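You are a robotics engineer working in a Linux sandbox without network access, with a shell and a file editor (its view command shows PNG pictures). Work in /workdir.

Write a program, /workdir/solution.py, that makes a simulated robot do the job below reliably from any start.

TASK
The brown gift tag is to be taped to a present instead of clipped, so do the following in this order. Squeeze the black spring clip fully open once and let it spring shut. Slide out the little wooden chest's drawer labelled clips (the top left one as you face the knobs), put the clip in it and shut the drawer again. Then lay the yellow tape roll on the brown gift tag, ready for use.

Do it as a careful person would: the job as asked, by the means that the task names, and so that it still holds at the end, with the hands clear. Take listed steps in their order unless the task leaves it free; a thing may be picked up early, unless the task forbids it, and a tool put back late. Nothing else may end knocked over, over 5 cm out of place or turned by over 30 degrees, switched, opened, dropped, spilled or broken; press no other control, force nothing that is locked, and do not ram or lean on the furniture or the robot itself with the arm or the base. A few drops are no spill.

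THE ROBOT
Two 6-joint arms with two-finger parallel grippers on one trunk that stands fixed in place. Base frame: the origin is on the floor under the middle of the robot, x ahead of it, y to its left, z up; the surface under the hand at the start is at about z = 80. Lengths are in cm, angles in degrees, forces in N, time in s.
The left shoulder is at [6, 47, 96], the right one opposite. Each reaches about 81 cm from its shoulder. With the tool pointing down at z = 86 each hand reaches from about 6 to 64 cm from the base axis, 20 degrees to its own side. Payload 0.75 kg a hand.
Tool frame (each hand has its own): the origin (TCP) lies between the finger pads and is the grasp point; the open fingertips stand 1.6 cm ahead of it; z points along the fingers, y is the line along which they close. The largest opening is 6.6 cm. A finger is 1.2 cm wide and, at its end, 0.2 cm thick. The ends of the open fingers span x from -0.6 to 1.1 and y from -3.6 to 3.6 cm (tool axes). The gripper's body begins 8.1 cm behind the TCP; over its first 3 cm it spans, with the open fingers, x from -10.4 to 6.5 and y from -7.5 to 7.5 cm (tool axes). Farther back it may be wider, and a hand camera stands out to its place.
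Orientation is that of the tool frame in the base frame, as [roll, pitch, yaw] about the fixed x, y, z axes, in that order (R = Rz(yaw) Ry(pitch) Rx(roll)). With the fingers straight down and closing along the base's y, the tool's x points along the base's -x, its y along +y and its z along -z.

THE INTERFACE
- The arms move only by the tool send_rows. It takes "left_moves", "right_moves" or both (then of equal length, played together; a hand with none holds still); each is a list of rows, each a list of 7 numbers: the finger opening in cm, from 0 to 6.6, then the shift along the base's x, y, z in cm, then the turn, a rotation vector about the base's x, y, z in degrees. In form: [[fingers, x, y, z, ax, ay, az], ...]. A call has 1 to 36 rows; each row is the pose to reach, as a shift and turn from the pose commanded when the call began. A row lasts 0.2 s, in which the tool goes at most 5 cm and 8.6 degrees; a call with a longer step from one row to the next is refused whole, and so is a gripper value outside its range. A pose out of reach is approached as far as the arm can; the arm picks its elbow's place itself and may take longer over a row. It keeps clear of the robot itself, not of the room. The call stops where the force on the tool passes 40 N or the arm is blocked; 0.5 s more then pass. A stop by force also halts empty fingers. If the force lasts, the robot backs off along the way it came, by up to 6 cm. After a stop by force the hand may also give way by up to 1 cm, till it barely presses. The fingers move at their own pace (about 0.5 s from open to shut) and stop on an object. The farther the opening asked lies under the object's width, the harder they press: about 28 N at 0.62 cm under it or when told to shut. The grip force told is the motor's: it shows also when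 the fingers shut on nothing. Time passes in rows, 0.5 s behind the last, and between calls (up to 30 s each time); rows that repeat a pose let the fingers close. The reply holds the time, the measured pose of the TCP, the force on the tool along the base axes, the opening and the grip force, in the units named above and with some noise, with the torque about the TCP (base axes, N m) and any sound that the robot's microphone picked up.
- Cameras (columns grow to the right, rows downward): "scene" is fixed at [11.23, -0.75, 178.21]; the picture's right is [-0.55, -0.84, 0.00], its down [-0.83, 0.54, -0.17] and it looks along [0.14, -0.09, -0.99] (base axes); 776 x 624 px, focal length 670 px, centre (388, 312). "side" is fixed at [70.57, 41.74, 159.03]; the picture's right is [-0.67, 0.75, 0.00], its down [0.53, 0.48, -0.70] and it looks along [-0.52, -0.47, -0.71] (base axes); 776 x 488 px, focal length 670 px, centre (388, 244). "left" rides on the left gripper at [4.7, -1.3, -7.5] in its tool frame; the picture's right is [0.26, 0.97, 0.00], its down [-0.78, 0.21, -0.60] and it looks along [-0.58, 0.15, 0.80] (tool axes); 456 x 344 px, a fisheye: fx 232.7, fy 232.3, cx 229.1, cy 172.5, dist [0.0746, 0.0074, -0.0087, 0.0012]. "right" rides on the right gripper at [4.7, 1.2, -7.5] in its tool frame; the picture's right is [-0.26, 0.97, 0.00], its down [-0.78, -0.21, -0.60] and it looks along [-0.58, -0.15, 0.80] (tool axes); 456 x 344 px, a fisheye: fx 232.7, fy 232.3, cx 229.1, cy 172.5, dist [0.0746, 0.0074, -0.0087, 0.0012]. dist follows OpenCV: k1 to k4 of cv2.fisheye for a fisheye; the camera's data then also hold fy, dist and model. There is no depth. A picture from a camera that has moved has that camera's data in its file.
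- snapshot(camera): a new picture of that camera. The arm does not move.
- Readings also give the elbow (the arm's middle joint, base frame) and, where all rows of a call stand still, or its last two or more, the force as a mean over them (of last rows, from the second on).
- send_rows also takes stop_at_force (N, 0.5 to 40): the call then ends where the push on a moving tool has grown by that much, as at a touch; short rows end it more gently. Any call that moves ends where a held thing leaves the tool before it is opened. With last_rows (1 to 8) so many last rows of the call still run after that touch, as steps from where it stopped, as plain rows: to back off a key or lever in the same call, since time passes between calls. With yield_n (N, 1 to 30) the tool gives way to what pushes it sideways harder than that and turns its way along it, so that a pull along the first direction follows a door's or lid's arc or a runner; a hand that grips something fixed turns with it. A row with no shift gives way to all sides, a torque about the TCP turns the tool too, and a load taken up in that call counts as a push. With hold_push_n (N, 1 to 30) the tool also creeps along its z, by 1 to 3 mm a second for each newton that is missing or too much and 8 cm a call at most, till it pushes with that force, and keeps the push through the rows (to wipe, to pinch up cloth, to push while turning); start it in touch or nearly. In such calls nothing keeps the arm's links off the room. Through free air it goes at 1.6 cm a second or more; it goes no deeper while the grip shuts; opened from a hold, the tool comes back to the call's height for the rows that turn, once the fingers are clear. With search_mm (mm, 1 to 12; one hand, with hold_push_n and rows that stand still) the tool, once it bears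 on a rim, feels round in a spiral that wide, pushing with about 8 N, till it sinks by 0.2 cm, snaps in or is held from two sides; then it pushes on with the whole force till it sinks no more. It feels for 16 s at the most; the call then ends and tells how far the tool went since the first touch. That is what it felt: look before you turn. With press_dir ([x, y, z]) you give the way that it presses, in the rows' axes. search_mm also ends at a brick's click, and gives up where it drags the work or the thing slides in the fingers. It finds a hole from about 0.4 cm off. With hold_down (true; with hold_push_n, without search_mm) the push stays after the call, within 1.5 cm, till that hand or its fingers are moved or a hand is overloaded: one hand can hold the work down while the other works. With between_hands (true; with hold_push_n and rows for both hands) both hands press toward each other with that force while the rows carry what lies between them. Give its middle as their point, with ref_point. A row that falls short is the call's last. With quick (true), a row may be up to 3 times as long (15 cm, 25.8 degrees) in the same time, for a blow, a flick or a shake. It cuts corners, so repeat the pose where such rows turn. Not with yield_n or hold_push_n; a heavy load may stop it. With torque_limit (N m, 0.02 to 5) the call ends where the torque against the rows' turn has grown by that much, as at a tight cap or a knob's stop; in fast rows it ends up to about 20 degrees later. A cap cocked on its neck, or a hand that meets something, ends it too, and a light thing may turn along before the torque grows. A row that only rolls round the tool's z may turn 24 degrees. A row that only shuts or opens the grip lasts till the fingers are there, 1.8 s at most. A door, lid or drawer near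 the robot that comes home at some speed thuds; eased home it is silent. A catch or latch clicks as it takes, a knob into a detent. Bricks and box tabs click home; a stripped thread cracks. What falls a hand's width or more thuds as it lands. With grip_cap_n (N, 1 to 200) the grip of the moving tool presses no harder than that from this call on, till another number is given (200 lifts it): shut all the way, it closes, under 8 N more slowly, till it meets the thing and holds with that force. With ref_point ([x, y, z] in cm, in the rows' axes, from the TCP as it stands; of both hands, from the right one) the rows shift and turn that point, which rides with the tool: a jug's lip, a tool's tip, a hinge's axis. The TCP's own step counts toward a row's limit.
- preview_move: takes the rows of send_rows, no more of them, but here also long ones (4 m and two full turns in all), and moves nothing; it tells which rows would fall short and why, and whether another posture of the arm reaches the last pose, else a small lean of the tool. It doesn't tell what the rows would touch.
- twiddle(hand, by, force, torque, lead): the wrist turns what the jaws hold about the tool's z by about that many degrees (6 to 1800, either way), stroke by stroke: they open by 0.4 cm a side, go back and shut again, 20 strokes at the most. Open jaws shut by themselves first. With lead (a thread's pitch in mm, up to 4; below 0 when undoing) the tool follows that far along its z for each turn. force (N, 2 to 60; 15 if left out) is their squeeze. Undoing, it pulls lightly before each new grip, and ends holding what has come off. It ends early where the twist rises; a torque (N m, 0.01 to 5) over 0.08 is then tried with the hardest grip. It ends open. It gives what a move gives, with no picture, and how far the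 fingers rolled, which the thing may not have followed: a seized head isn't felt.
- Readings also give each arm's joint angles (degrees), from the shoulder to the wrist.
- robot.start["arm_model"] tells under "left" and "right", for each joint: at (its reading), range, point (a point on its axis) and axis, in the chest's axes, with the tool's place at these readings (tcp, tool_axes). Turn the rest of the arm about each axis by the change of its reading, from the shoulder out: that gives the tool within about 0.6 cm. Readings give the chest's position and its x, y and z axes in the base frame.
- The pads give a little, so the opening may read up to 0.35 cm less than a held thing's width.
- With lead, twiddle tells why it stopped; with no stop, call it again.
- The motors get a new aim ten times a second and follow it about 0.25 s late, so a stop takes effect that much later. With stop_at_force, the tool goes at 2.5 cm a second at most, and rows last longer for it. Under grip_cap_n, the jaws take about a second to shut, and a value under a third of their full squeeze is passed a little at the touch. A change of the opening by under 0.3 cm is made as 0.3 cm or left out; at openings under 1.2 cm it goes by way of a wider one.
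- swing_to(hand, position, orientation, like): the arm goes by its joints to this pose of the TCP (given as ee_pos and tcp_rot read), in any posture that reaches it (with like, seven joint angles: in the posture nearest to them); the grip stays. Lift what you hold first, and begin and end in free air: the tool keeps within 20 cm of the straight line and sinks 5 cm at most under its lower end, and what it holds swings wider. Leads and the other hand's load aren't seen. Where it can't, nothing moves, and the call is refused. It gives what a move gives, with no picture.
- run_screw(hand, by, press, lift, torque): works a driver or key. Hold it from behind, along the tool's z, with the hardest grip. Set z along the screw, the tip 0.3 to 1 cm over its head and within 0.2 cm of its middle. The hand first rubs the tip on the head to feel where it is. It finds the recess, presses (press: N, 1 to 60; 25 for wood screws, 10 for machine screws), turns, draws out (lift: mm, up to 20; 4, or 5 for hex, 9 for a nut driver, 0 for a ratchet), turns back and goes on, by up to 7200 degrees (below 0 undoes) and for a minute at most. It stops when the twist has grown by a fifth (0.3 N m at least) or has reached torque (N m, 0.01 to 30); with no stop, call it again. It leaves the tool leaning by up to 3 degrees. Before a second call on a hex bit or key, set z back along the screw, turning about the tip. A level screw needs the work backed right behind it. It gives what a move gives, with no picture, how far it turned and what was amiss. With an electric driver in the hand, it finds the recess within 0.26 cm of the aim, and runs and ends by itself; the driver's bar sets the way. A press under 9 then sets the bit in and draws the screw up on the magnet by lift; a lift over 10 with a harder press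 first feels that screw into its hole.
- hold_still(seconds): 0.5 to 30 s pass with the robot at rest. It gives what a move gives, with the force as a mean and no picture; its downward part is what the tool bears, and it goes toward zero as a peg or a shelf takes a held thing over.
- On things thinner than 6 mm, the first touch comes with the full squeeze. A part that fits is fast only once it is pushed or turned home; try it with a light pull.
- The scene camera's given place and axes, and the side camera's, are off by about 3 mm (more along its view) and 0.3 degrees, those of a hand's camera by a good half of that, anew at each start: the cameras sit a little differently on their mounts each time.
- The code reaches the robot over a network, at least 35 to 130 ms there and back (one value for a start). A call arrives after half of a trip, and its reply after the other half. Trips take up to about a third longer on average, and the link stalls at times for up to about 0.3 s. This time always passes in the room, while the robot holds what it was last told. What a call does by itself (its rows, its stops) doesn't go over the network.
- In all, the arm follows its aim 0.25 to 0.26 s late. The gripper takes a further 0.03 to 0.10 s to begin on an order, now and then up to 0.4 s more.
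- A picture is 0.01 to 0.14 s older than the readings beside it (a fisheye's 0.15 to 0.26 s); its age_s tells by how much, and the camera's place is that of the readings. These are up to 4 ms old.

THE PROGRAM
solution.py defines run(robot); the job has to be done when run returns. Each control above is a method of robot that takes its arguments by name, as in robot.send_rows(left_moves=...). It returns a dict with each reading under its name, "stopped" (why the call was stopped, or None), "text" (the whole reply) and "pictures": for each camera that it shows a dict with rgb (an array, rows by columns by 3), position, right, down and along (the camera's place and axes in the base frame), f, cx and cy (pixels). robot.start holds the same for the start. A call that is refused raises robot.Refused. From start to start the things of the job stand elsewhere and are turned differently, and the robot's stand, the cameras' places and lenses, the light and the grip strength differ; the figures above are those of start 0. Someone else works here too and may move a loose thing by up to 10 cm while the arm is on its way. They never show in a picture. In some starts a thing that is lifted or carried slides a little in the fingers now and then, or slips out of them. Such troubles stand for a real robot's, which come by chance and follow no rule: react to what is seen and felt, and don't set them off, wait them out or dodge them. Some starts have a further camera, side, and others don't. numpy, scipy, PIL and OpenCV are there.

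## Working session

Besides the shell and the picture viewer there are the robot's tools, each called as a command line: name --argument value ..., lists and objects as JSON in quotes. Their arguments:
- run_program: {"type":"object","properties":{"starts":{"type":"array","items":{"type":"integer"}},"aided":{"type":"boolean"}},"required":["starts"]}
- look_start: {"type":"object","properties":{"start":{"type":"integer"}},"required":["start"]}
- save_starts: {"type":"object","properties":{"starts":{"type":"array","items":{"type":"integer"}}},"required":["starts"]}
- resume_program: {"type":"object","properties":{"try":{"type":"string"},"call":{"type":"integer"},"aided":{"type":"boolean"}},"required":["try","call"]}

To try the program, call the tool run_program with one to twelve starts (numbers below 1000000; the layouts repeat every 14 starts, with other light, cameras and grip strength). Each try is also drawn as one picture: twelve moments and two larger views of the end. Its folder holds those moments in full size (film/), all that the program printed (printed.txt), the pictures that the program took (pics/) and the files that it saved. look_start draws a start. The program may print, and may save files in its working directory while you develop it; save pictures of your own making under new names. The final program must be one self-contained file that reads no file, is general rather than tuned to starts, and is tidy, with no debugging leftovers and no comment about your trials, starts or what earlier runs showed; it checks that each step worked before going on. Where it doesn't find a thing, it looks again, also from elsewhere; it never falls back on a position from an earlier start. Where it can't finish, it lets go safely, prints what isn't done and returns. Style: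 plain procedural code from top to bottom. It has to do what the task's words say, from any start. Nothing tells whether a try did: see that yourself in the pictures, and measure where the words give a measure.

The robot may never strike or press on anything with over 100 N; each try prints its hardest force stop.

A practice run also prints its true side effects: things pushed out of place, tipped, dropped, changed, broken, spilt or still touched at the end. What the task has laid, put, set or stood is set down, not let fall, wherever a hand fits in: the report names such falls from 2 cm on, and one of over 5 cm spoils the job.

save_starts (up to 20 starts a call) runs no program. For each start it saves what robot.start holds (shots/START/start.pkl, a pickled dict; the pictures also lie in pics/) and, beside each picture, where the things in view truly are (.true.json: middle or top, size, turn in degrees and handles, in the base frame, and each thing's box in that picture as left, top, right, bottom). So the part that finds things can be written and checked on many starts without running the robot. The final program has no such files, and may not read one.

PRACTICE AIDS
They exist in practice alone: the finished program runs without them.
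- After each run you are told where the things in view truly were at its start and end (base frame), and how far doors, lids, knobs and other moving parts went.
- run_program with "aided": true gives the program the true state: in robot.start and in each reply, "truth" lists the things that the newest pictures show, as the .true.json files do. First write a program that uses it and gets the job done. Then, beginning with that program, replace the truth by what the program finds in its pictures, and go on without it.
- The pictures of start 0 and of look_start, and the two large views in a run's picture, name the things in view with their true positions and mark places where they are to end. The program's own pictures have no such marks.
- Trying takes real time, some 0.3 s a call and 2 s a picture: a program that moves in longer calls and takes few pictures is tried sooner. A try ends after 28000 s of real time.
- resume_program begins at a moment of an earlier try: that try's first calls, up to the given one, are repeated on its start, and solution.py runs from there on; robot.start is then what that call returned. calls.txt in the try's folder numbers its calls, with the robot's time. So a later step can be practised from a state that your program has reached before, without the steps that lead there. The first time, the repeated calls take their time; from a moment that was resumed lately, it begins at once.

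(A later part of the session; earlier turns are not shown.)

```bash
cd /workdir; mkdir -p dev; cat > dev/summ.py <<'E'
import json,glob,pickle,sys,os
import numpy as np
for s in sorted(map(int,os.listdir('shots'))):
    T={}
    for f in glob.glob(f'shots/{s}/pics/*.true.json'):
        for t in json.load(open(f))['things']: T[t['name']]=t
    st=pickle.load(open(f'shots/{s}/start.pkl','rb'))
    print('---',s, list(st['pictures']), st['left_ee_pos'],st['right_ee_pos'],st['chest position'], st['arm_model']['left']['point'][1], st['pictures']['scene']['position'], st['pictures']['scene']['f'])
    for n,t in T.items():
        if 'drawer' in n and n not in('clips drawer','little drawer chest'): continue
        print('   ',n,{k:v for k,v in t.items() if k not in('name','box','moves','tilt')})
    print('   ',[n for n in T if 'drawer' in n])
E
python3 dev/summ.py
```

```text
--- 0 ['scene', 'right', 'left', 'side'] [26.37, 12.24, 114.32] [27.29, -9.83, 114.24] [-0.01, 0.01, 96.01] [6.0, 47.0, 0.0] [ 11.23  -0.75 178.21] 670.3
    spring clip jaw {'centre': [29.1, 16.0, 81.2], 'axis': [0.0, 1.0, 0.0], 'pivot': [29.0, 16.0, 80.7], 'now': -0.0, 'shut_open': [0.0, 28.0]}
    clips drawer {'centre': [56.6, 0.8, 90.9], 'handles': [[49.5, 0.8, 91.2]], 'axis': [-1.0, 0.0, 0.0], 'now': 0.0, 'shut_open': [0.0, 10.5]}
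    spring clip {'centre': [29.1, 16.0, 80.6], 'size': [3.2, 4.6, 1.1], 'yaw': -90.0, 'foot_top_z': [80.0, 81.2]}
    yellow paper tape roll {'centre': [27.0, -18.5, 80.7], 'size': [4.8, 4.8, 1.5], 'yaw': -54.0, 'foot_top_z': [80.0, 81.5]}
    kraft gift tag {'centre': [29.0, 16.0, 80.0], 'size': [8.0, 4.6, 0.0], 'yaw': -90.0, 'foot_top_z': [80.0, 80.0]}
    scrap dish {'centre': [52.5, 13.5, 81.5], 'size': [9.0, 8.8, 3.1], 'yaw': -90.0, 'foot_top_z': [80.0, 83.1]}
    little drawer chest {'centre': [59.0, -10.0, 88.2], 'size': [33.0, 15.0, 16.5], 'yaw': -90.0, 'foot_top_z': [80.0, 96.5]}
    ['clips drawer', 'buttons drawer', 'thread drawer', 'little drawer chest', 'magnets drawer', 'blocks drawer', 'masks drawer']
--- 1 ['scene', 'right', 'left', 'side'] [28.99, 20.39, 114.35] [30.07, -47.02, 115.85] [-0.01, -0.01, 96.01] [6.0, 47.0, 0.0] [ 33.96 -28.45 182.29] 857.2
    spring clip jaw {'centre': [29.1, 21.0, 81.2], 'axis': [0.0, 1.0, 0.0], 'pivot': [29.0, 21.0, 80.7], 'now': -0.0, 'shut_open': [0.0, 28.0]}
    clips drawer {'centre': [56.6, 5.8, 90.9], 'handles': [[49.5, 5.8, 91.2]], 'axis': [-1.0, 0.0, 0.0], 'now': 0.0, 'shut_open': [0.0, 10.5]}
    spring clip {'centre': [29.1, 21.0, 80.6], 'size': [3.2, 4.6, 1.1], 'yaw': -90.0, 'foot_top_z': [80.0, 81.2]}
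    yellow paper tape roll {'centre': [28.4, 1.0, 80.7], 'size': [4.8, 4.8, 1.5], 'yaw': -114.0, 'foot_top_z': [80.0, 81.5]}
    kraft gift tag {'centre': [29.0, 21.0, 80.0], 'size': [8.0, 4.6, 0.0], 'yaw': -90.0, 'foot_top_z': [80.0, 80.0]}
    wiping cloth {'centre': [34.3, -32.7, 80.3], 'corners': [[44.3, -42.0, 80.3], [43.5, -22.3, 80.4], [23.6, -23.0, 80.4], [24.4, -42.7, 80.3]], 'top_z': 80.4, 'own_corners': [[23.6, -23.0, 80.4], [24.4, -42.7, 80.3], [44.3, -42.0, 80.3], [43.5, -22.3, 80.4]], 'lies_open': 1.0}
    scrap dish {'centre': [52.5, 18.5, 81.5], 'size': [9.0, 8.8, 3.1], 'yaw': -90.0, 'foot_top_z': [80.0, 83.1]}
    ['clips drawer', 'buttons drawer', 'blocks drawer']
--- 2 ['scene', 'right', 'left', 'side'] [30.91, 17.32, 114.3] [27.83, -8.17, 114.22] [-0.01, 0.01, 95.99] [6.0, 47.0, 0.0] [ 36.43  -8.62 182.17] 832.7
    spring clip jaw {'centre': [34.1, 21.0, 81.2], 'axis': [0.0, 1.0, 0.0], 'pivot': [34.0, 21.0, 80.7], 'now': -0.0, 'shut_open': [0.0, 28.0]}
    clips drawer {'centre': [61.6, 5.8, 90.9], 'handles': [[54.5, 5.8, 91.2]], 'axis': [-1.0, 0.0, 0.0], 'now': 0.0, 'shut_open': [0.0, 10.5]}
    spring clip {'centre': [34.1, 21.0, 80.6], 'size': [3.2, 4.6, 1.1], 'yaw': -90.0, 'foot_top_z': [80.0, 81.2]}
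    yellow paper tape roll {'centre': [30.8, -15.2, 80.7], 'size': [4.8, 4.8, 1.5], 'yaw': 39.0, 'foot_top_z': [80.0, 81.5]}
    kraft gift tag {'centre': [34.0, 21.0, 80.0], 'size': [8.0, 4.6, 0.0], 'yaw': -90.0, 'foot_top_z': [80.0, 80.0]}
    scrap dish {'centre': [57.5, 18.5, 81.5], 'size': [9.0, 8.8, 3.1], 'yaw': -90.0, 'foot_top_z': [80.0, 83.1]}
    wiping cloth {'centre': [39.3, -32.7, 80.3], 'corners': [[49.3, -42.0, 80.3], [48.5, -22.3, 80.4], [28.6, -23.0, 80.4], [29.4, -42.7, 80.3]], 'top_z': 80.4, 'own_corners': [[28.6, -23.0, 80.4], [29.4, -42.7, 80.3], [49.3, -42.0, 80.3], [48.5, -22.3, 80.4]], 'lies_open': 1.0}
    ['clips drawer', 'buttons drawer', 'thread drawer']
--- 3 ['scene', 'right', 'left', 'side'] [31.08, 17.02, 114.27] [27.74, -8.62, 114.32] [-0.01, -0.03, 95.99] [6.0, 47.0, 0.0] [ 18.12 -31.92 205.89] 857.2
    spring clip jaw {'centre': [29.1, 21.0, 81.2], 'axis': [0.0, 1.0, 0.0], 'pivot': [29.0, 21.0, 80.7], 'now': -0.0, 'shut_open': [0.0, 28.0]}
    clips drawer {'centre': [56.6, 5.8, 90.9], 'handles': [[49.5, 5.8, 91.2]], 'axis': [-1.0, 0.0, 0.0], 'now': 0.0, 'shut_open': [0.0, 10.5]}
    spring clip {'centre': [29.1, 21.0, 80.6], 'size': [3.2, 4.6, 1.1], 'yaw': -90.0, 'foot_top_z': [80.0, 81.2]}
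    yellow paper tape roll {'centre': [43.8, -16.1, 80.7], 'size': [4.8, 4.8, 1.5], 'yaw': 48.0, 'foot_top_z': [80.0, 81.5]}
    kraft gift tag {'centre': [29.0, 21.0, 80.0], 'size': [8.0, 4.6, 0.0], 'yaw': -90.0, 'foot_top_z': [80.0, 80.0]}
    scrap dish {'centre': [52.5, 18.5, 81.5], 'size': [9.0, 8.8, 3.1], 'yaw': -90.0, 'foot_top_z': [80.0, 83.1]}
    little drawer chest {'centre': [59.0, -5.0, 88.2], 'size': [33.0, 15.0, 16.5], 'yaw': -90.0, 'foot_top_z': [80.0, 96.5]}
    wiping cloth {'centre': [34.3, -32.7, 80.3], 'corners': [[44.3, -42.0, 80.3], [43.5, -22.3, 80.4], [23.6, -23.0, 80.4], [24.4, -42.7, 80.3]], 'top_z': 80.4, 'own_corners': [[23.6, -23.0, 80.4], [24.4, -42.7, 80.3], [44.3, -42.0, 80.3], [43.5, -22.3, 80.4]], 'lies_open': 1.0}
    ['clips drawer', 'buttons drawer', 'thread drawer', 'little drawer chest', 'blocks drawer', 'magnets drawer', 'masks drawer']
--- 4 ['scene', 'right', 'left', 'side'] [27.52, 22.36, 114.36] [30.07, -47.02, 115.79] [0.0, -0.01, 96.0] [6.0, 47.0, 0.0] [ 15.58 -18.84 181.6 ] 857.2
    spring clip jaw {'centre': [29.1, 21.0, 81.2], 'axis': [0.0, 1.0, 0.0], 'pivot': [29.0, 21.0, 80.7], 'now': -0.0, 'shut_open': [0.0, 28.0]}
    clips drawer {'centre': [56.6, 5.8, 90.9], 'handles': [[49.5, 5.8, 91.2]], 'axis': [-1.0, 0.0, 0.0], 'now': 0.0, 'shut_open': [0.0, 10.5]}
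    spring clip {'centre': [29.1, 21.0, 80.6], 'size': [3.2, 4.6, 1.1], 'yaw': -90.0, 'foot_top_z': [80.0, 81.2]}
    yellow paper tape roll {'centre': [35.0, -2.4, 80.7], 'size': [4.8, 4.8, 1.5], 'yaw': 61.0, 'foot_top_z': [80.0, 81.5]}
    kraft gift tag {'centre': [29.0, 21.0, 80.0], 'size': [8.0, 4.6, 0.0], 'yaw': -90.0, 'foot_top_z': [80.0, 80.0]}
    wiping cloth {'centre': [34.3, -32.7, 80.3], 'corners': [[44.3, -42.0, 80.3], [43.5, -22.3, 80.4], [23.6, -23.0, 80.4], [24.4, -42.7, 80.3]], 'top_z': 80.4, 'own_corners': [[23.6, -23.0, 80.4], [24.4, -42.7, 80.3], [44.3, -42.0, 80.3], [43.5, -22.3, 80.4]], 'lies_open': 1.0}
    scrap dish {'centre': [52.5, 18.5, 81.5], 'size': [9.0, 8.8, 3.1], 'yaw': -90.0, 'foot_top_z': [80.0, 83.1]}
    ['clips drawer']
--- 5 ['scene', 'right', 'left', 'side'] [28.52, 21.09, 117.54] [30.0, -47.04, 115.82] [0.02, -0.02, 96.01] [6.0, 47.0, 0.0] [ 34.43  11.33 181.97] 857.2
    spring clip jaw {'centre': [34.1, 21.0, 81.2], 'axis': [0.0, 1.0, 0.0], 'pivot': [34.0, 21.0, 80.7], 'now': -0.0, 'shut_open': [0.0, 28.0]}
    clips drawer {'centre': [61.6, 5.8, 90.9], 'handles': [[54.5, 5.8, 91.2]], 'axis': [-1.0, 0.0, 0.0], 'now': 0.0, 'shut_open': [0.0, 10.5]}
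    spring clip {'centre': [34.1, 21.0, 80.6], 'size': [3.2, 4.6, 1.1], 'yaw': -90.0, 'foot_top_z': [80.0, 81.2]}
    yellow paper tape roll {'centre': [37.3, -8.2, 80.7], 'size': [4.8, 4.8, 1.5], 'yaw': -109.0, 'foot_top_z': [80.0, 81.5]}
    kraft gift tag {'centre': [34.0, 21.0, 80.0], 'size': [8.0, 4.6, 0.0], 'yaw': -90.0, 'foot_top_z': [80.0, 80.0]}
    wiping cloth {'centre': [39.3, -32.7, 80.3], 'corners': [[49.3, -42.0, 80.3], [48.5, -22.3, 80.4], [28.6, -23.0, 80.4], [29.4, -42.7, 80.3]], 'top_z': 80.4, 'own_corners': [[28.6, -23.0, 80.4], [29.4, -42.7, 80.3], [49.3, -42.0, 80.3], [48.5, -22.3, 80.4]], 'lies_open': 1.0}
    ['clips drawer']
--- 6 ['scene', 'right', 'left', 'side'] [30.43, 18.24, 114.41] [27.84, -8.11, 114.26] [-0.01, 0.01, 96.01] [6.0, 47.0, 0.0] [ 37.34  10.96 180.62] 857.2
    spring clip jaw {'centre': [34.1, 16.0, 81.2], 'axis': [0.0, 1.0, 0.0], 'pivot': [34.0, 16.0, 80.7], 'now': -0.0, 'shut_open': [0.0, 28.0]}
    clips drawer {'centre': [61.6, 0.8, 90.9], 'handles': [[54.5, 0.8, 91.2]], 'axis': [-1.0, 0.0, 0.0], 'now': 0.0, 'shut_open': [0.0, 10.5]}
    spring clip {'centre': [34.1, 16.0, 80.6], 'size': [3.2, 4.6, 1.1], 'yaw': -90.0, 'foot_top_z': [80.0, 81.2]}
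    yellow paper tape roll {'centre': [29.1, -11.6, 80.7], 'size': [4.8, 4.8, 1.5], 'yaw': -164.0, 'foot_top_z': [80.0, 81.5]}
    kraft gift tag {'centre': [34.0, 16.0, 80.0], 'size': [8.0, 4.6, 0.0], 'yaw': -90.0, 'foot_top_z': [80.0, 80.0]}
    scrap dish {'centre': [57.5, 13.5, 81.5], 'size': [9.0, 8.8, 3.1], 'yaw': -90.0, 'foot_top_z': [80.0, 83.1]}
    ['clips drawer', 'buttons drawer', 'thread drawer']
--- 7 ['scene', 'right', 'left', 'side'] [30.07, 29.08, 114.45] [30.05, -46.99, 115.86] [-0.02, 0.0, 95.99] [6.0, 47.0, 0.0] [  1.52 -16.55 179.58] 587.2
    spring clip jaw {'centre': [29.1, 26.0, 81.2], 'axis': [0.0, 1.0, 0.0], 'pivot': [29.0, 26.0, 80.7], 'now': -0.0, 'shut_open': [0.0, 28.0]}
    clips drawer {'centre': [56.6, 10.8, 90.9], 'handles': [[49.5, 10.8, 91.2]], 'axis': [-1.0, 0.0, 0.0], 'now': 0.0, 'shut_open': [0.0, 10.5]}
    spring clip {'centre': [29.1, 26.0, 80.6], 'size': [3.2, 4.6, 1.1], 'yaw': -90.0, 'foot_top_z': [80.0, 81.2]}
    yellow paper tape roll {'centre': [43.9, -2.6, 80.7], 'size': [4.8, 4.8, 1.5], 'yaw': 106.0, 'foot_top_z': [80.0, 81.5]}
    kraft gift tag {'centre': [29.0, 26.0, 80.0], 'size': [8.0, 4.6, 0.0], 'yaw': -90.0, 'foot_top_z': [80.0, 80.0]}
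    scrap dish {'centre': [52.5, 23.5, 81.5], 'size': [9.0, 8.8, 3.1], 'yaw': -90.0, 'foot_top_z': [80.0, 83.1]}
    wiping cloth {'centre': [34.3, -27.7, 80.3], 'corners': [[44.3, -37.0, 80.3], [43.5, -17.3, 80.4], [23.6, -18.0, 80.4], [24.4, -37.7, 80.3]], 'top_z': 80.4, 'own_corners': [[23.6, -18.0, 80.4], [24.4, -37.7, 80.3], [44.3, -37.0, 80.3], [43.5, -17.3, 80.4]], 'lies_open': 1.0}
    bent tweezers {'centre': [57.7, 38.3, 81.0], 'size': [12.4, 0.8, 1.5], 'yaw': 7.0, 'foot_top_z': [80.2, 81.7]}
    tweezers leg {'centre': [57.3, 38.9, 80.7], 'axis': [0.0, 0.0, -1.0], 'pivot': [52.5, 37.9, 80.7], 'now': -0.0, 'shut_open': [0.0, 4.0]}
    ['clips drawer']
--- 8 ['scene', 'right', 'left', 'side'] [31.23, 27.85, 114.43] [30.09, -47.07, 115.8] [0.02, 0.01, 95.99] [6.0, 47.0, 0.0] [  2.99  -4.2  180.37] 831.8
    spring clip jaw {'centre': [29.1, 26.0, 81.2], 'axis': [0.0, 1.0, 0.0], 'pivot': [29.0, 26.0, 80.7], 'now': -0.0, 'shut_open': [0.0, 28.0]}
    clips drawer {'centre': [56.6, 10.8, 90.9], 'handles': [[49.5, 10.8, 91.2]], 'axis': [-1.0, 0.0, 0.0], 'now': 0.0, 'shut_open': [0.0, 10.5]}
    spring clip {'centre': [29.1, 26.0, 80.6], 'size': [3.2, 4.6, 1.1], 'yaw': -90.0, 'foot_top_z': [80.0, 81.2]}
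    yellow paper tape roll {'centre': [37.2, -5.9, 80.7], 'size': [4.8, 4.8, 1.5], 'yaw': -154.0, 'foot_top_z': [80.0, 81.5]}
    kraft gift tag {'centre': [29.0, 26.0, 80.0], 'size': [8.0, 4.6, 0.0], 'yaw': -90.0, 'foot_top_z': [80.0, 80.0]}
    scrap dish {'centre': [52.5, 23.5, 81.5], 'size': [9.0, 8.8, 3.1], 'yaw': -90.0, 'foot_top_z': [80.0, 83.1]}
    wiping cloth {'centre': [34.3, -27.7, 80.3], 'corners': [[44.3, -37.0, 80.3], [43.5, -17.3, 80.4], [23.6, -18.0, 80.4], [24.4, -37.7, 80.3]], 'top_z': 80.4, 'own_corners': [[23.6, -18.0, 80.4], [24.4, -37.7, 80.3], [44.3, -37.0, 80.3], [43.5, -17.3, 80.4]], 'lies_open': 1.0}
    bent tweezers {'centre': [57.7, 38.3, 81.0], 'size': [12.4, 0.8, 1.5], 'yaw': 7.0, 'foot_top_z': [80.2, 81.7]}
    tweezers leg {'centre': [57.3, 38.9, 80.7], 'axis': [0.0, 0.0, -1.0], 'pivot': [52.5, 37.9, 80.7], 'now': -0.0, 'shut_open': [0.0, 4.0]}
    ['clips drawer', 'blocks drawer', 'buttons drawer']
--- 9 ['scene', 'right', 'left', 'side'] [29.5, 29.74, 114.4] [30.02, -47.0, 115.9] [0.0, -0.03, 96.02] [6.0, 47.0, 0.0] [ 41.55  -1.16 186.37] 857.2
    spring clip jaw {'centre': [34.1, 26.0, 81.2], 'axis': [0.0, 1.0, 0.0], 'pivot': [34.0, 26.0, 80.7], 'now': -0.0, 'shut_open': [0.0, 28.0]}
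    clips drawer {'centre': [61.6, 10.8, 90.9], 'handles': [[54.5, 10.8, 91.2]], 'axis': [-1.0, 0.0, 0.0], 'now': 0.0, 'shut_open': [0.0, 10.5]}
    spring clip {'centre': [34.1, 26.0, 80.6], 'size': [3.2, 4.6, 1.1], 'yaw': -90.0, 'foot_top_z': [80.0, 81.2]}
    yellow paper tape roll {'centre': [43.3, -0.3, 80.7], 'size': [4.8, 4.8, 1.5], 'yaw': -104.0, 'foot_top_z': [80.0, 81.5]}
    kraft gift tag {'centre': [34.0, 26.0, 80.0], 'size': [8.0, 4.6, 0.0], 'yaw': -90.0, 'foot_top_z': [80.0, 80.0]}
    wiping cloth {'centre': [39.3, -27.7, 80.3], 'corners': [[49.3, -37.0, 80.3], [48.5, -17.3, 80.4], [28.6, -18.0, 80.4], [29.4, -37.7, 80.3]], 'top_z': 80.4, 'own_corners': [[28.6, -18.0, 80.4], [29.4, -37.7, 80.3], [49.3, -37.0, 80.3], [48.5, -17.3, 80.4]], 'lies_open': 1.0}
    scrap dish {'centre': [57.5, 23.5, 81.5], 'size': [9.0, 8.8, 3.1], 'yaw': -90.0, 'foot_top_z': [80.0, 83.1]}
    ['clips drawer', 'inside of the clips drawer']
--- 10 ['scene', 'right', 'left', 'side'] [30.05, 18.82, 114.39] [30.03, -47.01, 115.85] [-0.0, 0.0, 95.98] [6.0, 47.0, 0.0] [ 19.37 -19.77 182.21] 857.2
    spring clip jaw {'centre': [29.1, 21.0, 81.2], 'axis': [0.0, 1.0, 0.0], 'pivot': [29.0, 21.0, 80.7], 'now': -0.0, 'shut_open': [0.0, 28.0]}
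    clips drawer {'centre': [56.6, 5.8, 90.9], 'handles': [[49.5, 5.8, 91.2]], 'axis': [-1.0, 0.0, 0.0], 'now': 0.0, 'shut_open': [0.0, 10.5]}
    spring clip {'centre': [29.1, 21.0, 80.6], 'size': [3.2, 4.6, 1.1], 'yaw': -90.0, 'foot_top_z': [80.0, 81.2]}
    yellow paper tape roll {'centre': [44.4, -9.5, 80.7], 'size': [4.8, 4.8, 1.5], 'yaw': 138.0, 'foot_top_z': [80.0, 81.5]}
    kraft gift tag {'centre': [29.0, 21.0, 80.0], 'size': [8.0, 4.6, 0.0], 'yaw': -90.0, 'foot_top_z': [80.0, 80.0]}
    wiping cloth {'centre': [34.3, -32.7, 80.3], 'corners': [[44.3, -42.0, 80.3], [43.5, -22.3, 80.4], [23.6, -23.0, 80.4], [24.4, -42.7, 80.3]], 'top_z': 80.4, 'own_corners': [[23.6, -23.0, 80.4], [24.4, -42.7, 80.3], [44.3, -42.0, 80.3], [43.5, -22.3, 80.4]], 'lies_open': 1.0}
    scrap dish {'centre': [52.5, 18.5, 81.5], 'size': [9.0, 8.8, 3.1], 'yaw': -90.0, 'foot_top_z': [80.0, 83.1]}
    ['clips drawer', 'buttons drawer', 'blocks drawer']
--- 11 ['scene', 'right', 'left', 'side'] [30.23, 18.55, 114.31] [27.33, -9.75, 114.21] [0.01, 0.01, 95.99] [6.0, 47.0, 0.0] [  3.03  12.46 174.62] 745.1
    spring clip jaw {'centre': [29.1, 16.0, 81.2], 'axis': [0.0, 1.0, 0.0], 'pivot': [29.0, 16.0, 80.7], 'now': -0.0, 'shut_open': [0.0, 28.0]}
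    clips drawer {'centre': [56.6, 0.8, 90.9], 'handles': [[49.5, 0.8, 91.2]], 'axis': [-1.0, 0.0, 0.0], 'now': 0.0, 'shut_open': [0.0, 10.5]}
    spring clip {'centre': [29.1, 16.0, 80.6], 'size': [3.2, 4.6, 1.1], 'yaw': -90.0, 'foot_top_z': [80.0, 81.2]}
    yellow paper tape roll {'centre': [23.8, -6.9, 80.7], 'size': [4.8, 4.8, 1.5], 'yaw': 12.0, 'foot_top_z': [80.0, 81.5]}
    kraft gift tag {'centre': [29.0, 16.0, 80.0], 'size': [8.0, 4.6, 0.0], 'yaw': -90.0, 'foot_top_z': [80.0, 80.0]}
    scrap dish {'centre': [52.5, 13.5, 81.5], 'size': [9.0, 8.8, 3.1], 'yaw': -90.0, 'foot_top_z': [80.0, 83.1]}
    little drawer chest {'centre': [59.0, -10.0, 88.2], 'size': [33.0, 15.0, 16.5], 'yaw': -90.0, 'foot_top_z': [80.0, 96.5]}
    bent tweezers {'centre': [57.7, 28.3, 81.0], 'size': [12.4, 0.8, 1.5], 'yaw': 7.0, 'foot_top_z': [80.2, 81.7]}
    tweezers leg {'centre': [57.3, 28.9, 80.7], 'axis': [0.0, 0.0, -1.0], 'pivot': [52.5, 27.9, 80.7], 'now': -0.0, 'shut_open': [0.0, 4.0]}
    wiping cloth {'centre': [34.3, -37.7, 80.3], 'corners': [[44.3, -47.0, 80.3], [43.5, -27.3, 80.4], [23.6, -28.0, 80.4], [24.4, -47.7, 80.3]], 'top_z': 80.4, 'own_corners': [[23.6, -28.0, 80.4], [24.4, -47.7, 80.3], [44.3, -47.0, 80.3], [43.5, -27.3, 80.4]], 'lies_open': 1.0}
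    ['clips drawer', 'buttons drawer', 'thread drawer', 'little drawer chest', 'magnets drawer', 'blocks drawer', 'masks drawer']
--- 12 ['scene', 'right', 'left', 'side'] [31.12, 17.01, 114.39] [28.09, -7.2, 114.23] [0.02, 0.01, 95.99] [6.0, 47.0, 0.0] [ 43.71 -25.42 171.51] 857.2
    spring clip jaw {'centre': [34.1, 21.0, 81.2], 'axis': [0.0, 1.0, 0.0], 'pivot': [34.0, 21.0, 80.7], 'now': -0.0, 'shut_open': [0.0, 28.0]}
    clips drawer {'centre': [61.6, 5.8, 90.9], 'handles': [[54.5, 5.8, 91.2]], 'axis': [-1.0, 0.0, 0.0], 'now': 0.0, 'shut_open': [0.0, 10.5]}
    spring clip {'centre': [34.1, 21.0, 80.6], 'size': [3.2, 4.6, 1.1], 'yaw': -90.0, 'foot_top_z': [80.0, 81.2]}
    yellow paper tape roll {'centre': [38.9, -12.7, 80.7], 'size': [4.8, 4.8, 1.5], 'yaw': 113.0, 'foot_top_z': [80.0, 81.5]}
    kraft gift tag {'centre': [34.0, 21.0, 80.0], 'size': [8.0, 4.6, 0.0], 'yaw': -90.0, 'foot_top_z': [80.0, 80.0]}
    scrap dish {'centre': [57.5, 18.5, 81.5], 'size': [9.0, 8.8, 3.1], 'yaw': -90.0, 'foot_top_z': [80.0, 83.1]}
    wiping cloth {'centre': [39.3, -32.7, 80.3], 'corners': [[49.3, -42.0, 80.3], [48.5, -22.3, 80.4], [28.6, -23.0, 80.4], [29.4, -42.7, 80.3]], 'top_z': 80.4, 'own_corners': [[28.6, -23.0, 80.4], [29.4, -42.7, 80.3], [49.3, -42.0, 80.3], [48.5, -22.3, 80.4]], 'lies_open': 1.0}
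    ['clips drawer', 'buttons drawer', 'thread drawer']
--- 13 ['scene', 'right', 'left', 'side'] [27.9, 21.9, 114.37] [30.07, -47.02, 115.83] [0.02, -0.0, 96.01] [6.0, 47.0, 0.0] [ 29.99  -1.71 183.24] 857.2
    spring clip jaw {'centre': [34.1, 21.0, 81.2], 'axis': [0.0, 1.0, 0.0], 'pivot': [34.0, 21.0, 80.7], 'now': -0.0, 'shut_open': [0.0, 28.0]}
    clips drawer {'centre': [61.6, 5.8, 90.9], 'handles': [[54.5, 5.8, 91.2]], 'axis': [-1.0, 0.0, 0.0], 'now': 0.0, 'shut_open': [0.0, 10.5]}
    spring clip {'centre': [34.1, 21.0, 80.6], 'size': [3.2, 4.6, 1.1], 'yaw': -90.0, 'foot_top_z': [80.0, 81.2]}
    yellow paper tape roll {'centre': [50.0, -5.9, 80.7], 'size': [4.8, 4.8, 1.5], 'yaw': 120.0, 'foot_top_z': [80.0, 81.5]}
    kraft gift tag {'centre': [34.0, 21.0, 80.0], 'size': [8.0, 4.6, 0.0], 'yaw': -90.0, 'foot_top_z': [80.0, 80.0]}
    wiping cloth {'centre': [39.3, -32.7, 80.3], 'corners': [[49.3, -42.0, 80.3], [48.5, -22.3, 80.4], [28.6, -23.0, 80.4], [29.4, -42.7, 80.3]], 'top_z': 80.4, 'own_corners': [[28.6, -23.0, 80.4], [29.4, -42.7, 80.3], [49.3, -42.0, 80.3], [48.5, -22.3, 80.4]], 'lies_open': 1.0}
    scrap dish {'centre': [57.5, 18.5, 81.5], 'size': [9.0, 8.8, 3.1], 'yaw': -90.0, 'foot_top_z': [80.0, 83.1]}
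    ['clips drawer']
--- 14 ['scene', 'right', 'left', 'side'] [26.25, 12.45, 114.32] [27.39, -9.59, 114.27] [0.01, 0.0, 96.0] [6.0, 47.0, 0.0] [  5.88   8.36 175.97] 763.0
    spring clip jaw {'centre': [29.1, 16.0, 81.2], 'axis': [0.0, 1.0, 0.0], 'pivot': [29.0, 16.0, 80.7], 'now': -0.0, 'shut_open': [0.0, 28.0]}
    clips drawer {'centre': [56.6, 0.8, 90.9], 'handles': [[49.5, 0.8, 91.2]], 'axis': [-1.0, 0.0, 0.0], 'now': 0.0, 'shut_open': [0.0, 10.5]}
    spring clip {'centre': [29.1, 16.0, 80.6], 'size': [3.2, 4.6, 1.1], 'yaw': -90.0, 'foot_top_z': [80.0, 81.2]}
    yellow paper tape roll {'centre': [27.0, -18.5, 80.7], 'size': [4.8, 4.8, 1.5], 'yaw': -54.0, 'foot_top_z': [80.0, 81.5]}
    kraft gift tag {'centre': [29.0, 16.0, 80.0], 'size': [8.0, 4.6, 0.0], 'yaw': -90.0, 'foot_top_z': [80.0, 80.0]}
    scrap dish {'centre': [52.5, 13.5, 81.5], 'size': [9.0, 8.8, 3.1], 'yaw': -90.0, 'foot_top_z': [80.0, 83.1]}
    little drawer chest {'centre': [59.0, -10.0, 88.2], 'size': [33.0, 15.0, 16.5], 'yaw': -90.0, 'foot_top_z': [80.0, 96.5]}
    ['clips drawer', 'buttons drawer', 'thread drawer', 'little drawer chest', 'magnets drawer', 'blocks drawer', 'masks drawer']
--- 15 ['scene', 'right', 'left', 'side'] [28.46, 21.12, 114.36] [28.38, -6.04, 114.12] [0.0, -0.02, 96.0] [6.0, 47.0, 0.0] [ 12.49  11.12 174.69] 731.1
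    spring clip jaw {'centre': [29.1, 21.0, 81.2], 'axis': [0.0, 1.0, 0.0], 'pivot': [29.0, 21.0, 80.7], 'now': -0.0, 'shut_open': [0.0, 28.0]}
    clips drawer {'centre': [56.6, 5.8, 90.9], 'handles': [[49.5, 5.8, 91.2]], 'axis': [-1.0, 0.0, 0.0], 'now': 0.0, 'shut_open': [0.0, 10.5]}
    spring clip {'centre': [29.1, 21.0, 80.6], 'size': [3.2, 4.6, 1.1], 'yaw': -90.0, 'foot_top_z': [80.0, 81.2]}
    yellow paper tape roll {'centre': [28.4, 1.0, 80.7], 'size': [4.8, 4.8, 1.5], 'yaw': -114.0, 'foot_top_z': [80.0, 81.5]}
    kraft gift tag {'centre': [29.0, 21.0, 80.0], 'size': [8.0, 4.6, 0.0], 'yaw': -90.0, 'foot_top_z': [80.0, 80.0]}
    scrap dish {'centre': [52.5, 18.5, 81.5], 'size': [9.0, 8.8, 3.1], 'yaw': -90.0, 'foot_top_z': [80.0, 83.1]}
    little drawer chest {'centre': [59.0, -5.0, 88.2], 'size': [33.0, 15.0, 16.5], 'yaw': -90.0, 'foot_top_z': [80.0, 96.5]}
    wiping cloth {'centre': [34.3, -32.7, 80.3], 'corners': [[44.3, -42.0, 80.3], [43.5, -22.3, 80.4], [23.6, -23.0, 80.4], [24.4, -42.8, 80.3]], 'top_z': 80.4, 'own_corners': [[23.6, -23.0, 80.4], [24.4, -42.8, 80.3], [44.3, -42.0, 80.3], [43.5, -22.3, 80.4]], 'lies_open': 1.0}
    ['clips drawer', 'inside of the clips drawer', 'buttons drawer', 'thread drawer', 'little drawer chest', 'magnets drawer', 'masks drawer', 'blocks drawer']
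--- 16 ['scene', 'right', 'left', 'side'] [28.46, 21.19, 114.38] [30.04, -46.96, 115.82] [0.02, -0.0, 96.01] [6.0, 47.0, 0.0] [ 19.17 -39.17 177.41] 857.2
    spring clip jaw {'centre': [34.1, 21.0, 81.2], 'axis': [0.0, 1.0, 0.0], 'pivot': [34.0, 21.0, 80.7], 'now': -0.0, 'shut_open': [0.0, 28.0]}
    clips drawer {'centre': [61.6, 5.8, 90.9], 'handles': [[54.5, 5.8, 91.2]], 'axis': [-1.0, 0.0, 0.0], 'now': 0.0, 'shut_open': [0.0, 10.5]}
    spring clip {'centre': [34.1, 21.0, 80.6], 'size': [3.2, 4.6, 1.1], 'yaw': -90.0, 'foot_top_z': [80.0, 81.2]}
    yellow paper tape roll {'centre': [30.8, -15.2, 80.7], 'size': [4.8, 4.8, 1.5], 'yaw': 39.0, 'foot_top_z': [80.0, 81.5]}
    kraft gift tag {'centre': [34.0, 21.0, 80.0], 'size': [8.0, 4.6, 0.0], 'yaw': -90.0, 'foot_top_z': [80.0, 80.0]}
    wiping cloth {'centre': [39.3, -32.7, 80.3], 'corners': [[49.3, -42.0, 80.3], [48.5, -22.3, 80.4], [28.6, -23.0, 80.4], [29.4, -42.7, 80.3]], 'top_z': 80.4, 'own_corners': [[28.6, -23.0, 80.4], [29.4, -42.7, 80.3], [49.3, -42.0, 80.3], [48.5, -22.3, 80.4]], 'lies_open': 1.0}
    scrap dish {'centre': [57.5, 18.5, 81.5], 'size': [9.0, 8.8, 3.1], 'yaw': -90.0, 'foot_top_z': [80.0, 83.1]}
    ['clips drawer']
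--- 17 ['scene', 'right', 'left', 'side'] [25.71, 13.46, 114.27] [28.25, -6.63, 114.25] [-0.01, 0.0, 96.02] [6.0, 47.0, 0.0] [ 37.69  24.31 173.98] 803.1
    spring clip jaw {'centre': [29.1, 21.0, 81.2], 'axis': [0.0, 1.0, 0.0], 'pivot': [29.0, 21.0, 80.7], 'now': -0.0, 'shut_open': [0.0, 28.0]}
    clips drawer {'centre': [56.6, 5.8, 90.9], 'handles': [[49.5, 5.8, 91.2]], 'axis': [-1.0, 0.0, 0.0], 'now': 0.0, 'shut_open': [0.0, 10.5]}
    spring clip {'centre': [29.1, 21.0, 80.6], 'size': [3.2, 4.6, 1.1], 'yaw': -90.0, 'foot_top_z': [80.0, 81.2]}
    yellow paper tape roll {'centre': [43.8, -16.1, 80.7], 'size': [4.8, 4.8, 1.5], 'yaw': 48.0, 'foot_top_z': [80.0, 81.5]}
    kraft gift tag {'centre': [29.0, 21.0, 80.0], 'size': [8.0, 4.6, 0.0], 'yaw': -90.0, 'foot_top_z': [80.0, 80.0]}
    little drawer chest {'centre': [59.0, -5.0, 88.2], 'size': [33.0, 15.0, 16.5], 'yaw': -90.0, 'foot_top_z': [80.0, 96.5]}
    wiping cloth {'centre': [34.3, -32.7, 80.3], 'corners': [[44.3, -42.0, 80.3], [43.5, -22.3, 80.4], [23.6, -23.0, 80.4], [24.4, -42.7, 80.3]], 'top_z': 80.4, 'own_corners': [[23.6, -23.0, 80.4], [24.4, -42.7, 80.3], [44.3, -42.0, 80.3], [43.5, -22.3, 80.4]], 'lies_open': 1.0}
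    scrap dish {'centre': [52.5, 18.5, 81.5], 'size': [9.0, 8.8, 3.1], 'yaw': -90.0, 'foot_top_z': [80.0, 83.1]}
    ['clips drawer', 'buttons drawer', 'thread drawer', 'little drawer chest', 'magnets drawer', 'masks drawer', 'blocks drawer']
--- 18 ['scene', 'right', 'left', 'side'] [27.82, 21.98, 114.37] [30.08, -47.02, 115.82] [-0.01, -0.01, 96.0] [6.0, 47.0, 0.0] [  4.26   3.79 177.2 ] 808.4
    spring clip jaw {'centre': [29.1, 21.0, 81.2], 'axis': [0.0, 1.0, 0.0], 'pivot': [29.0, 21.0, 80.7], 'now': -0.0, 'shut_open': [0.0, 28.0]}
    clips drawer {'centre': [56.6, 5.8, 90.9], 'handles': [[49.5, 5.8, 91.2]], 'axis': [-1.0, 0.0, 0.0], 'now': 0.0, 'shut_open': [0.0, 10.5]}
    spring clip {'centre': [29.1, 21.0, 80.6], 'size': [3.2, 4.6, 1.1], 'yaw': -90.0, 'foot_top_z': [80.0, 81.2]}
    yellow paper tape roll {'centre': [35.0, -2.4, 80.7], 'size': [4.8, 4.8, 1.5], 'yaw': 61.0, 'foot_top_z': [80.0, 81.5]}
    kraft gift tag {'centre': [29.0, 21.0, 80.0], 'size': [8.0, 4.6, 0.0], 'yaw': -90.0, 'foot_top_z': [80.0, 80.0]}
    wiping cloth {'centre': [34.3, -32.7, 80.3], 'corners': [[44.3, -42.0, 80.3], [43.5, -22.3, 80.4], [23.6, -23.0, 80.4], [24.4, -42.7, 80.3]], 'top_z': 80.4, 'own_corners': [[23.6, -23.0, 80.4], [24.4, -42.7, 80.3], [44.3, -42.0, 80.3], [43.5, -22.3, 80.4]], 'lies_open': 1.0}
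    scrap dish {'centre': [52.5, 18.5, 81.5], 'size': [9.0, 8.8, 3.1], 'yaw': -90.0, 'foot_top_z': [80.0, 83.1]}
    ['clips drawer']
--- 19 ['scene', 'right', 'left', 'side'] [28.33, 21.33, 114.43] [30.02, -47.03, 115.82] [-0.0, 0.01, 96.0] [6.0, 47.0, 0.0] [ 27.26 -35.7  179.79] 857.2
    spring clip jaw {'centre': [34.1, 21.0, 81.2], 'axis': [0.0, 1.0, 0.0], 'pivot': [34.0, 21.0, 80.7], 'now': -0.0, 'shut_open': [0.0, 28.0]}
    clips drawer {'centre': [61.6, 5.8, 90.9], 'handles': [[54.5, 5.8, 91.2]], 'axis': [-1.0, 0.0, 0.0], 'now': 0.0, 'shut_open': [0.0, 10.5]}
    spring clip {'centre': [34.1, 21.0, 80.6], 'size': [3.2, 4.6, 1.1], 'yaw': -90.0, 'foot_top_z': [80.0, 81.2]}
    yellow paper tape roll {'centre': [37.3, -8.2, 80.7], 'size': [4.8, 4.8, 1.5], 'yaw': -109.0, 'foot_top_z': [80.0, 81.5]}
    kraft gift tag {'centre': [34.0, 21.0, 80.0], 'size': [8.0, 4.6, 0.0], 'yaw': -90.0, 'foot_top_z': [80.0, 80.0]}
    wiping cloth {'centre': [39.3, -32.7, 80.3], 'corners': [[49.3, -42.0, 80.3], [48.5, -22.3, 80.4], [28.6, -23.0, 80.4], [29.4, -42.7, 80.3]], 'top_z': 80.4, 'own_corners': [[28.6, -23.0, 80.4], [29.4, -42.7, 80.3], [49.3, -42.0, 80.3], [48.5, -22.3, 80.4]], 'lies_open': 1.0}
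    scrap dish {'centre': [57.5, 18.5, 81.5], 'size': [9.0, 8.8, 3.1], 'yaw': -90.0, 'foot_top_z': [80.0, 83.1]}
    ['clips drawer']
```

```bash
cd /workdir; cat > dev/mont.py <<'E'
import pickle,sys,cv2,numpy as np
cam=sys.argv[1]; ss=list(map(int,sys.argv[3:]))
ims=[]
for s in ss:
    st=pickle.load(open(f'shots/{s}/start.pkl','rb'))
    if cam not in st['pictures']: continue
    im=st['pictures'][cam]['rgb'][:,:,::-1].copy()
    cv2.putText(im,str(s),(5,25),0,0.9,(0,0,255),2)
    ims.append(im)
n=2 if cam in('scene','side') else 4
h=max(i.shape[0] for i in ims); w=max(i.shape[1] for i in ims)
ims=[np.pad(i,((0,h-i.shape[0]),(0,w-i.shape[1]),(0,0))) for i in ims]
while len(ims)%n: ims.append(ims[0]*0)
cv2.imwrite(sys.argv[2],np.vstack([np.hstack(ims[i:i+n]) for i in range(0,len(ims),n)]))
E
python3 dev/mont.py scene dev/m1.png 0 1 2 3; python3 dev/mont.py scene dev/m2.png 4 5 6 7;python3 dev/mont.py scene dev/m3.png 8 9 10 11; python3 dev/mont.py scene dev/m4.png 12 13 14 15
```

```text
(no output)
```

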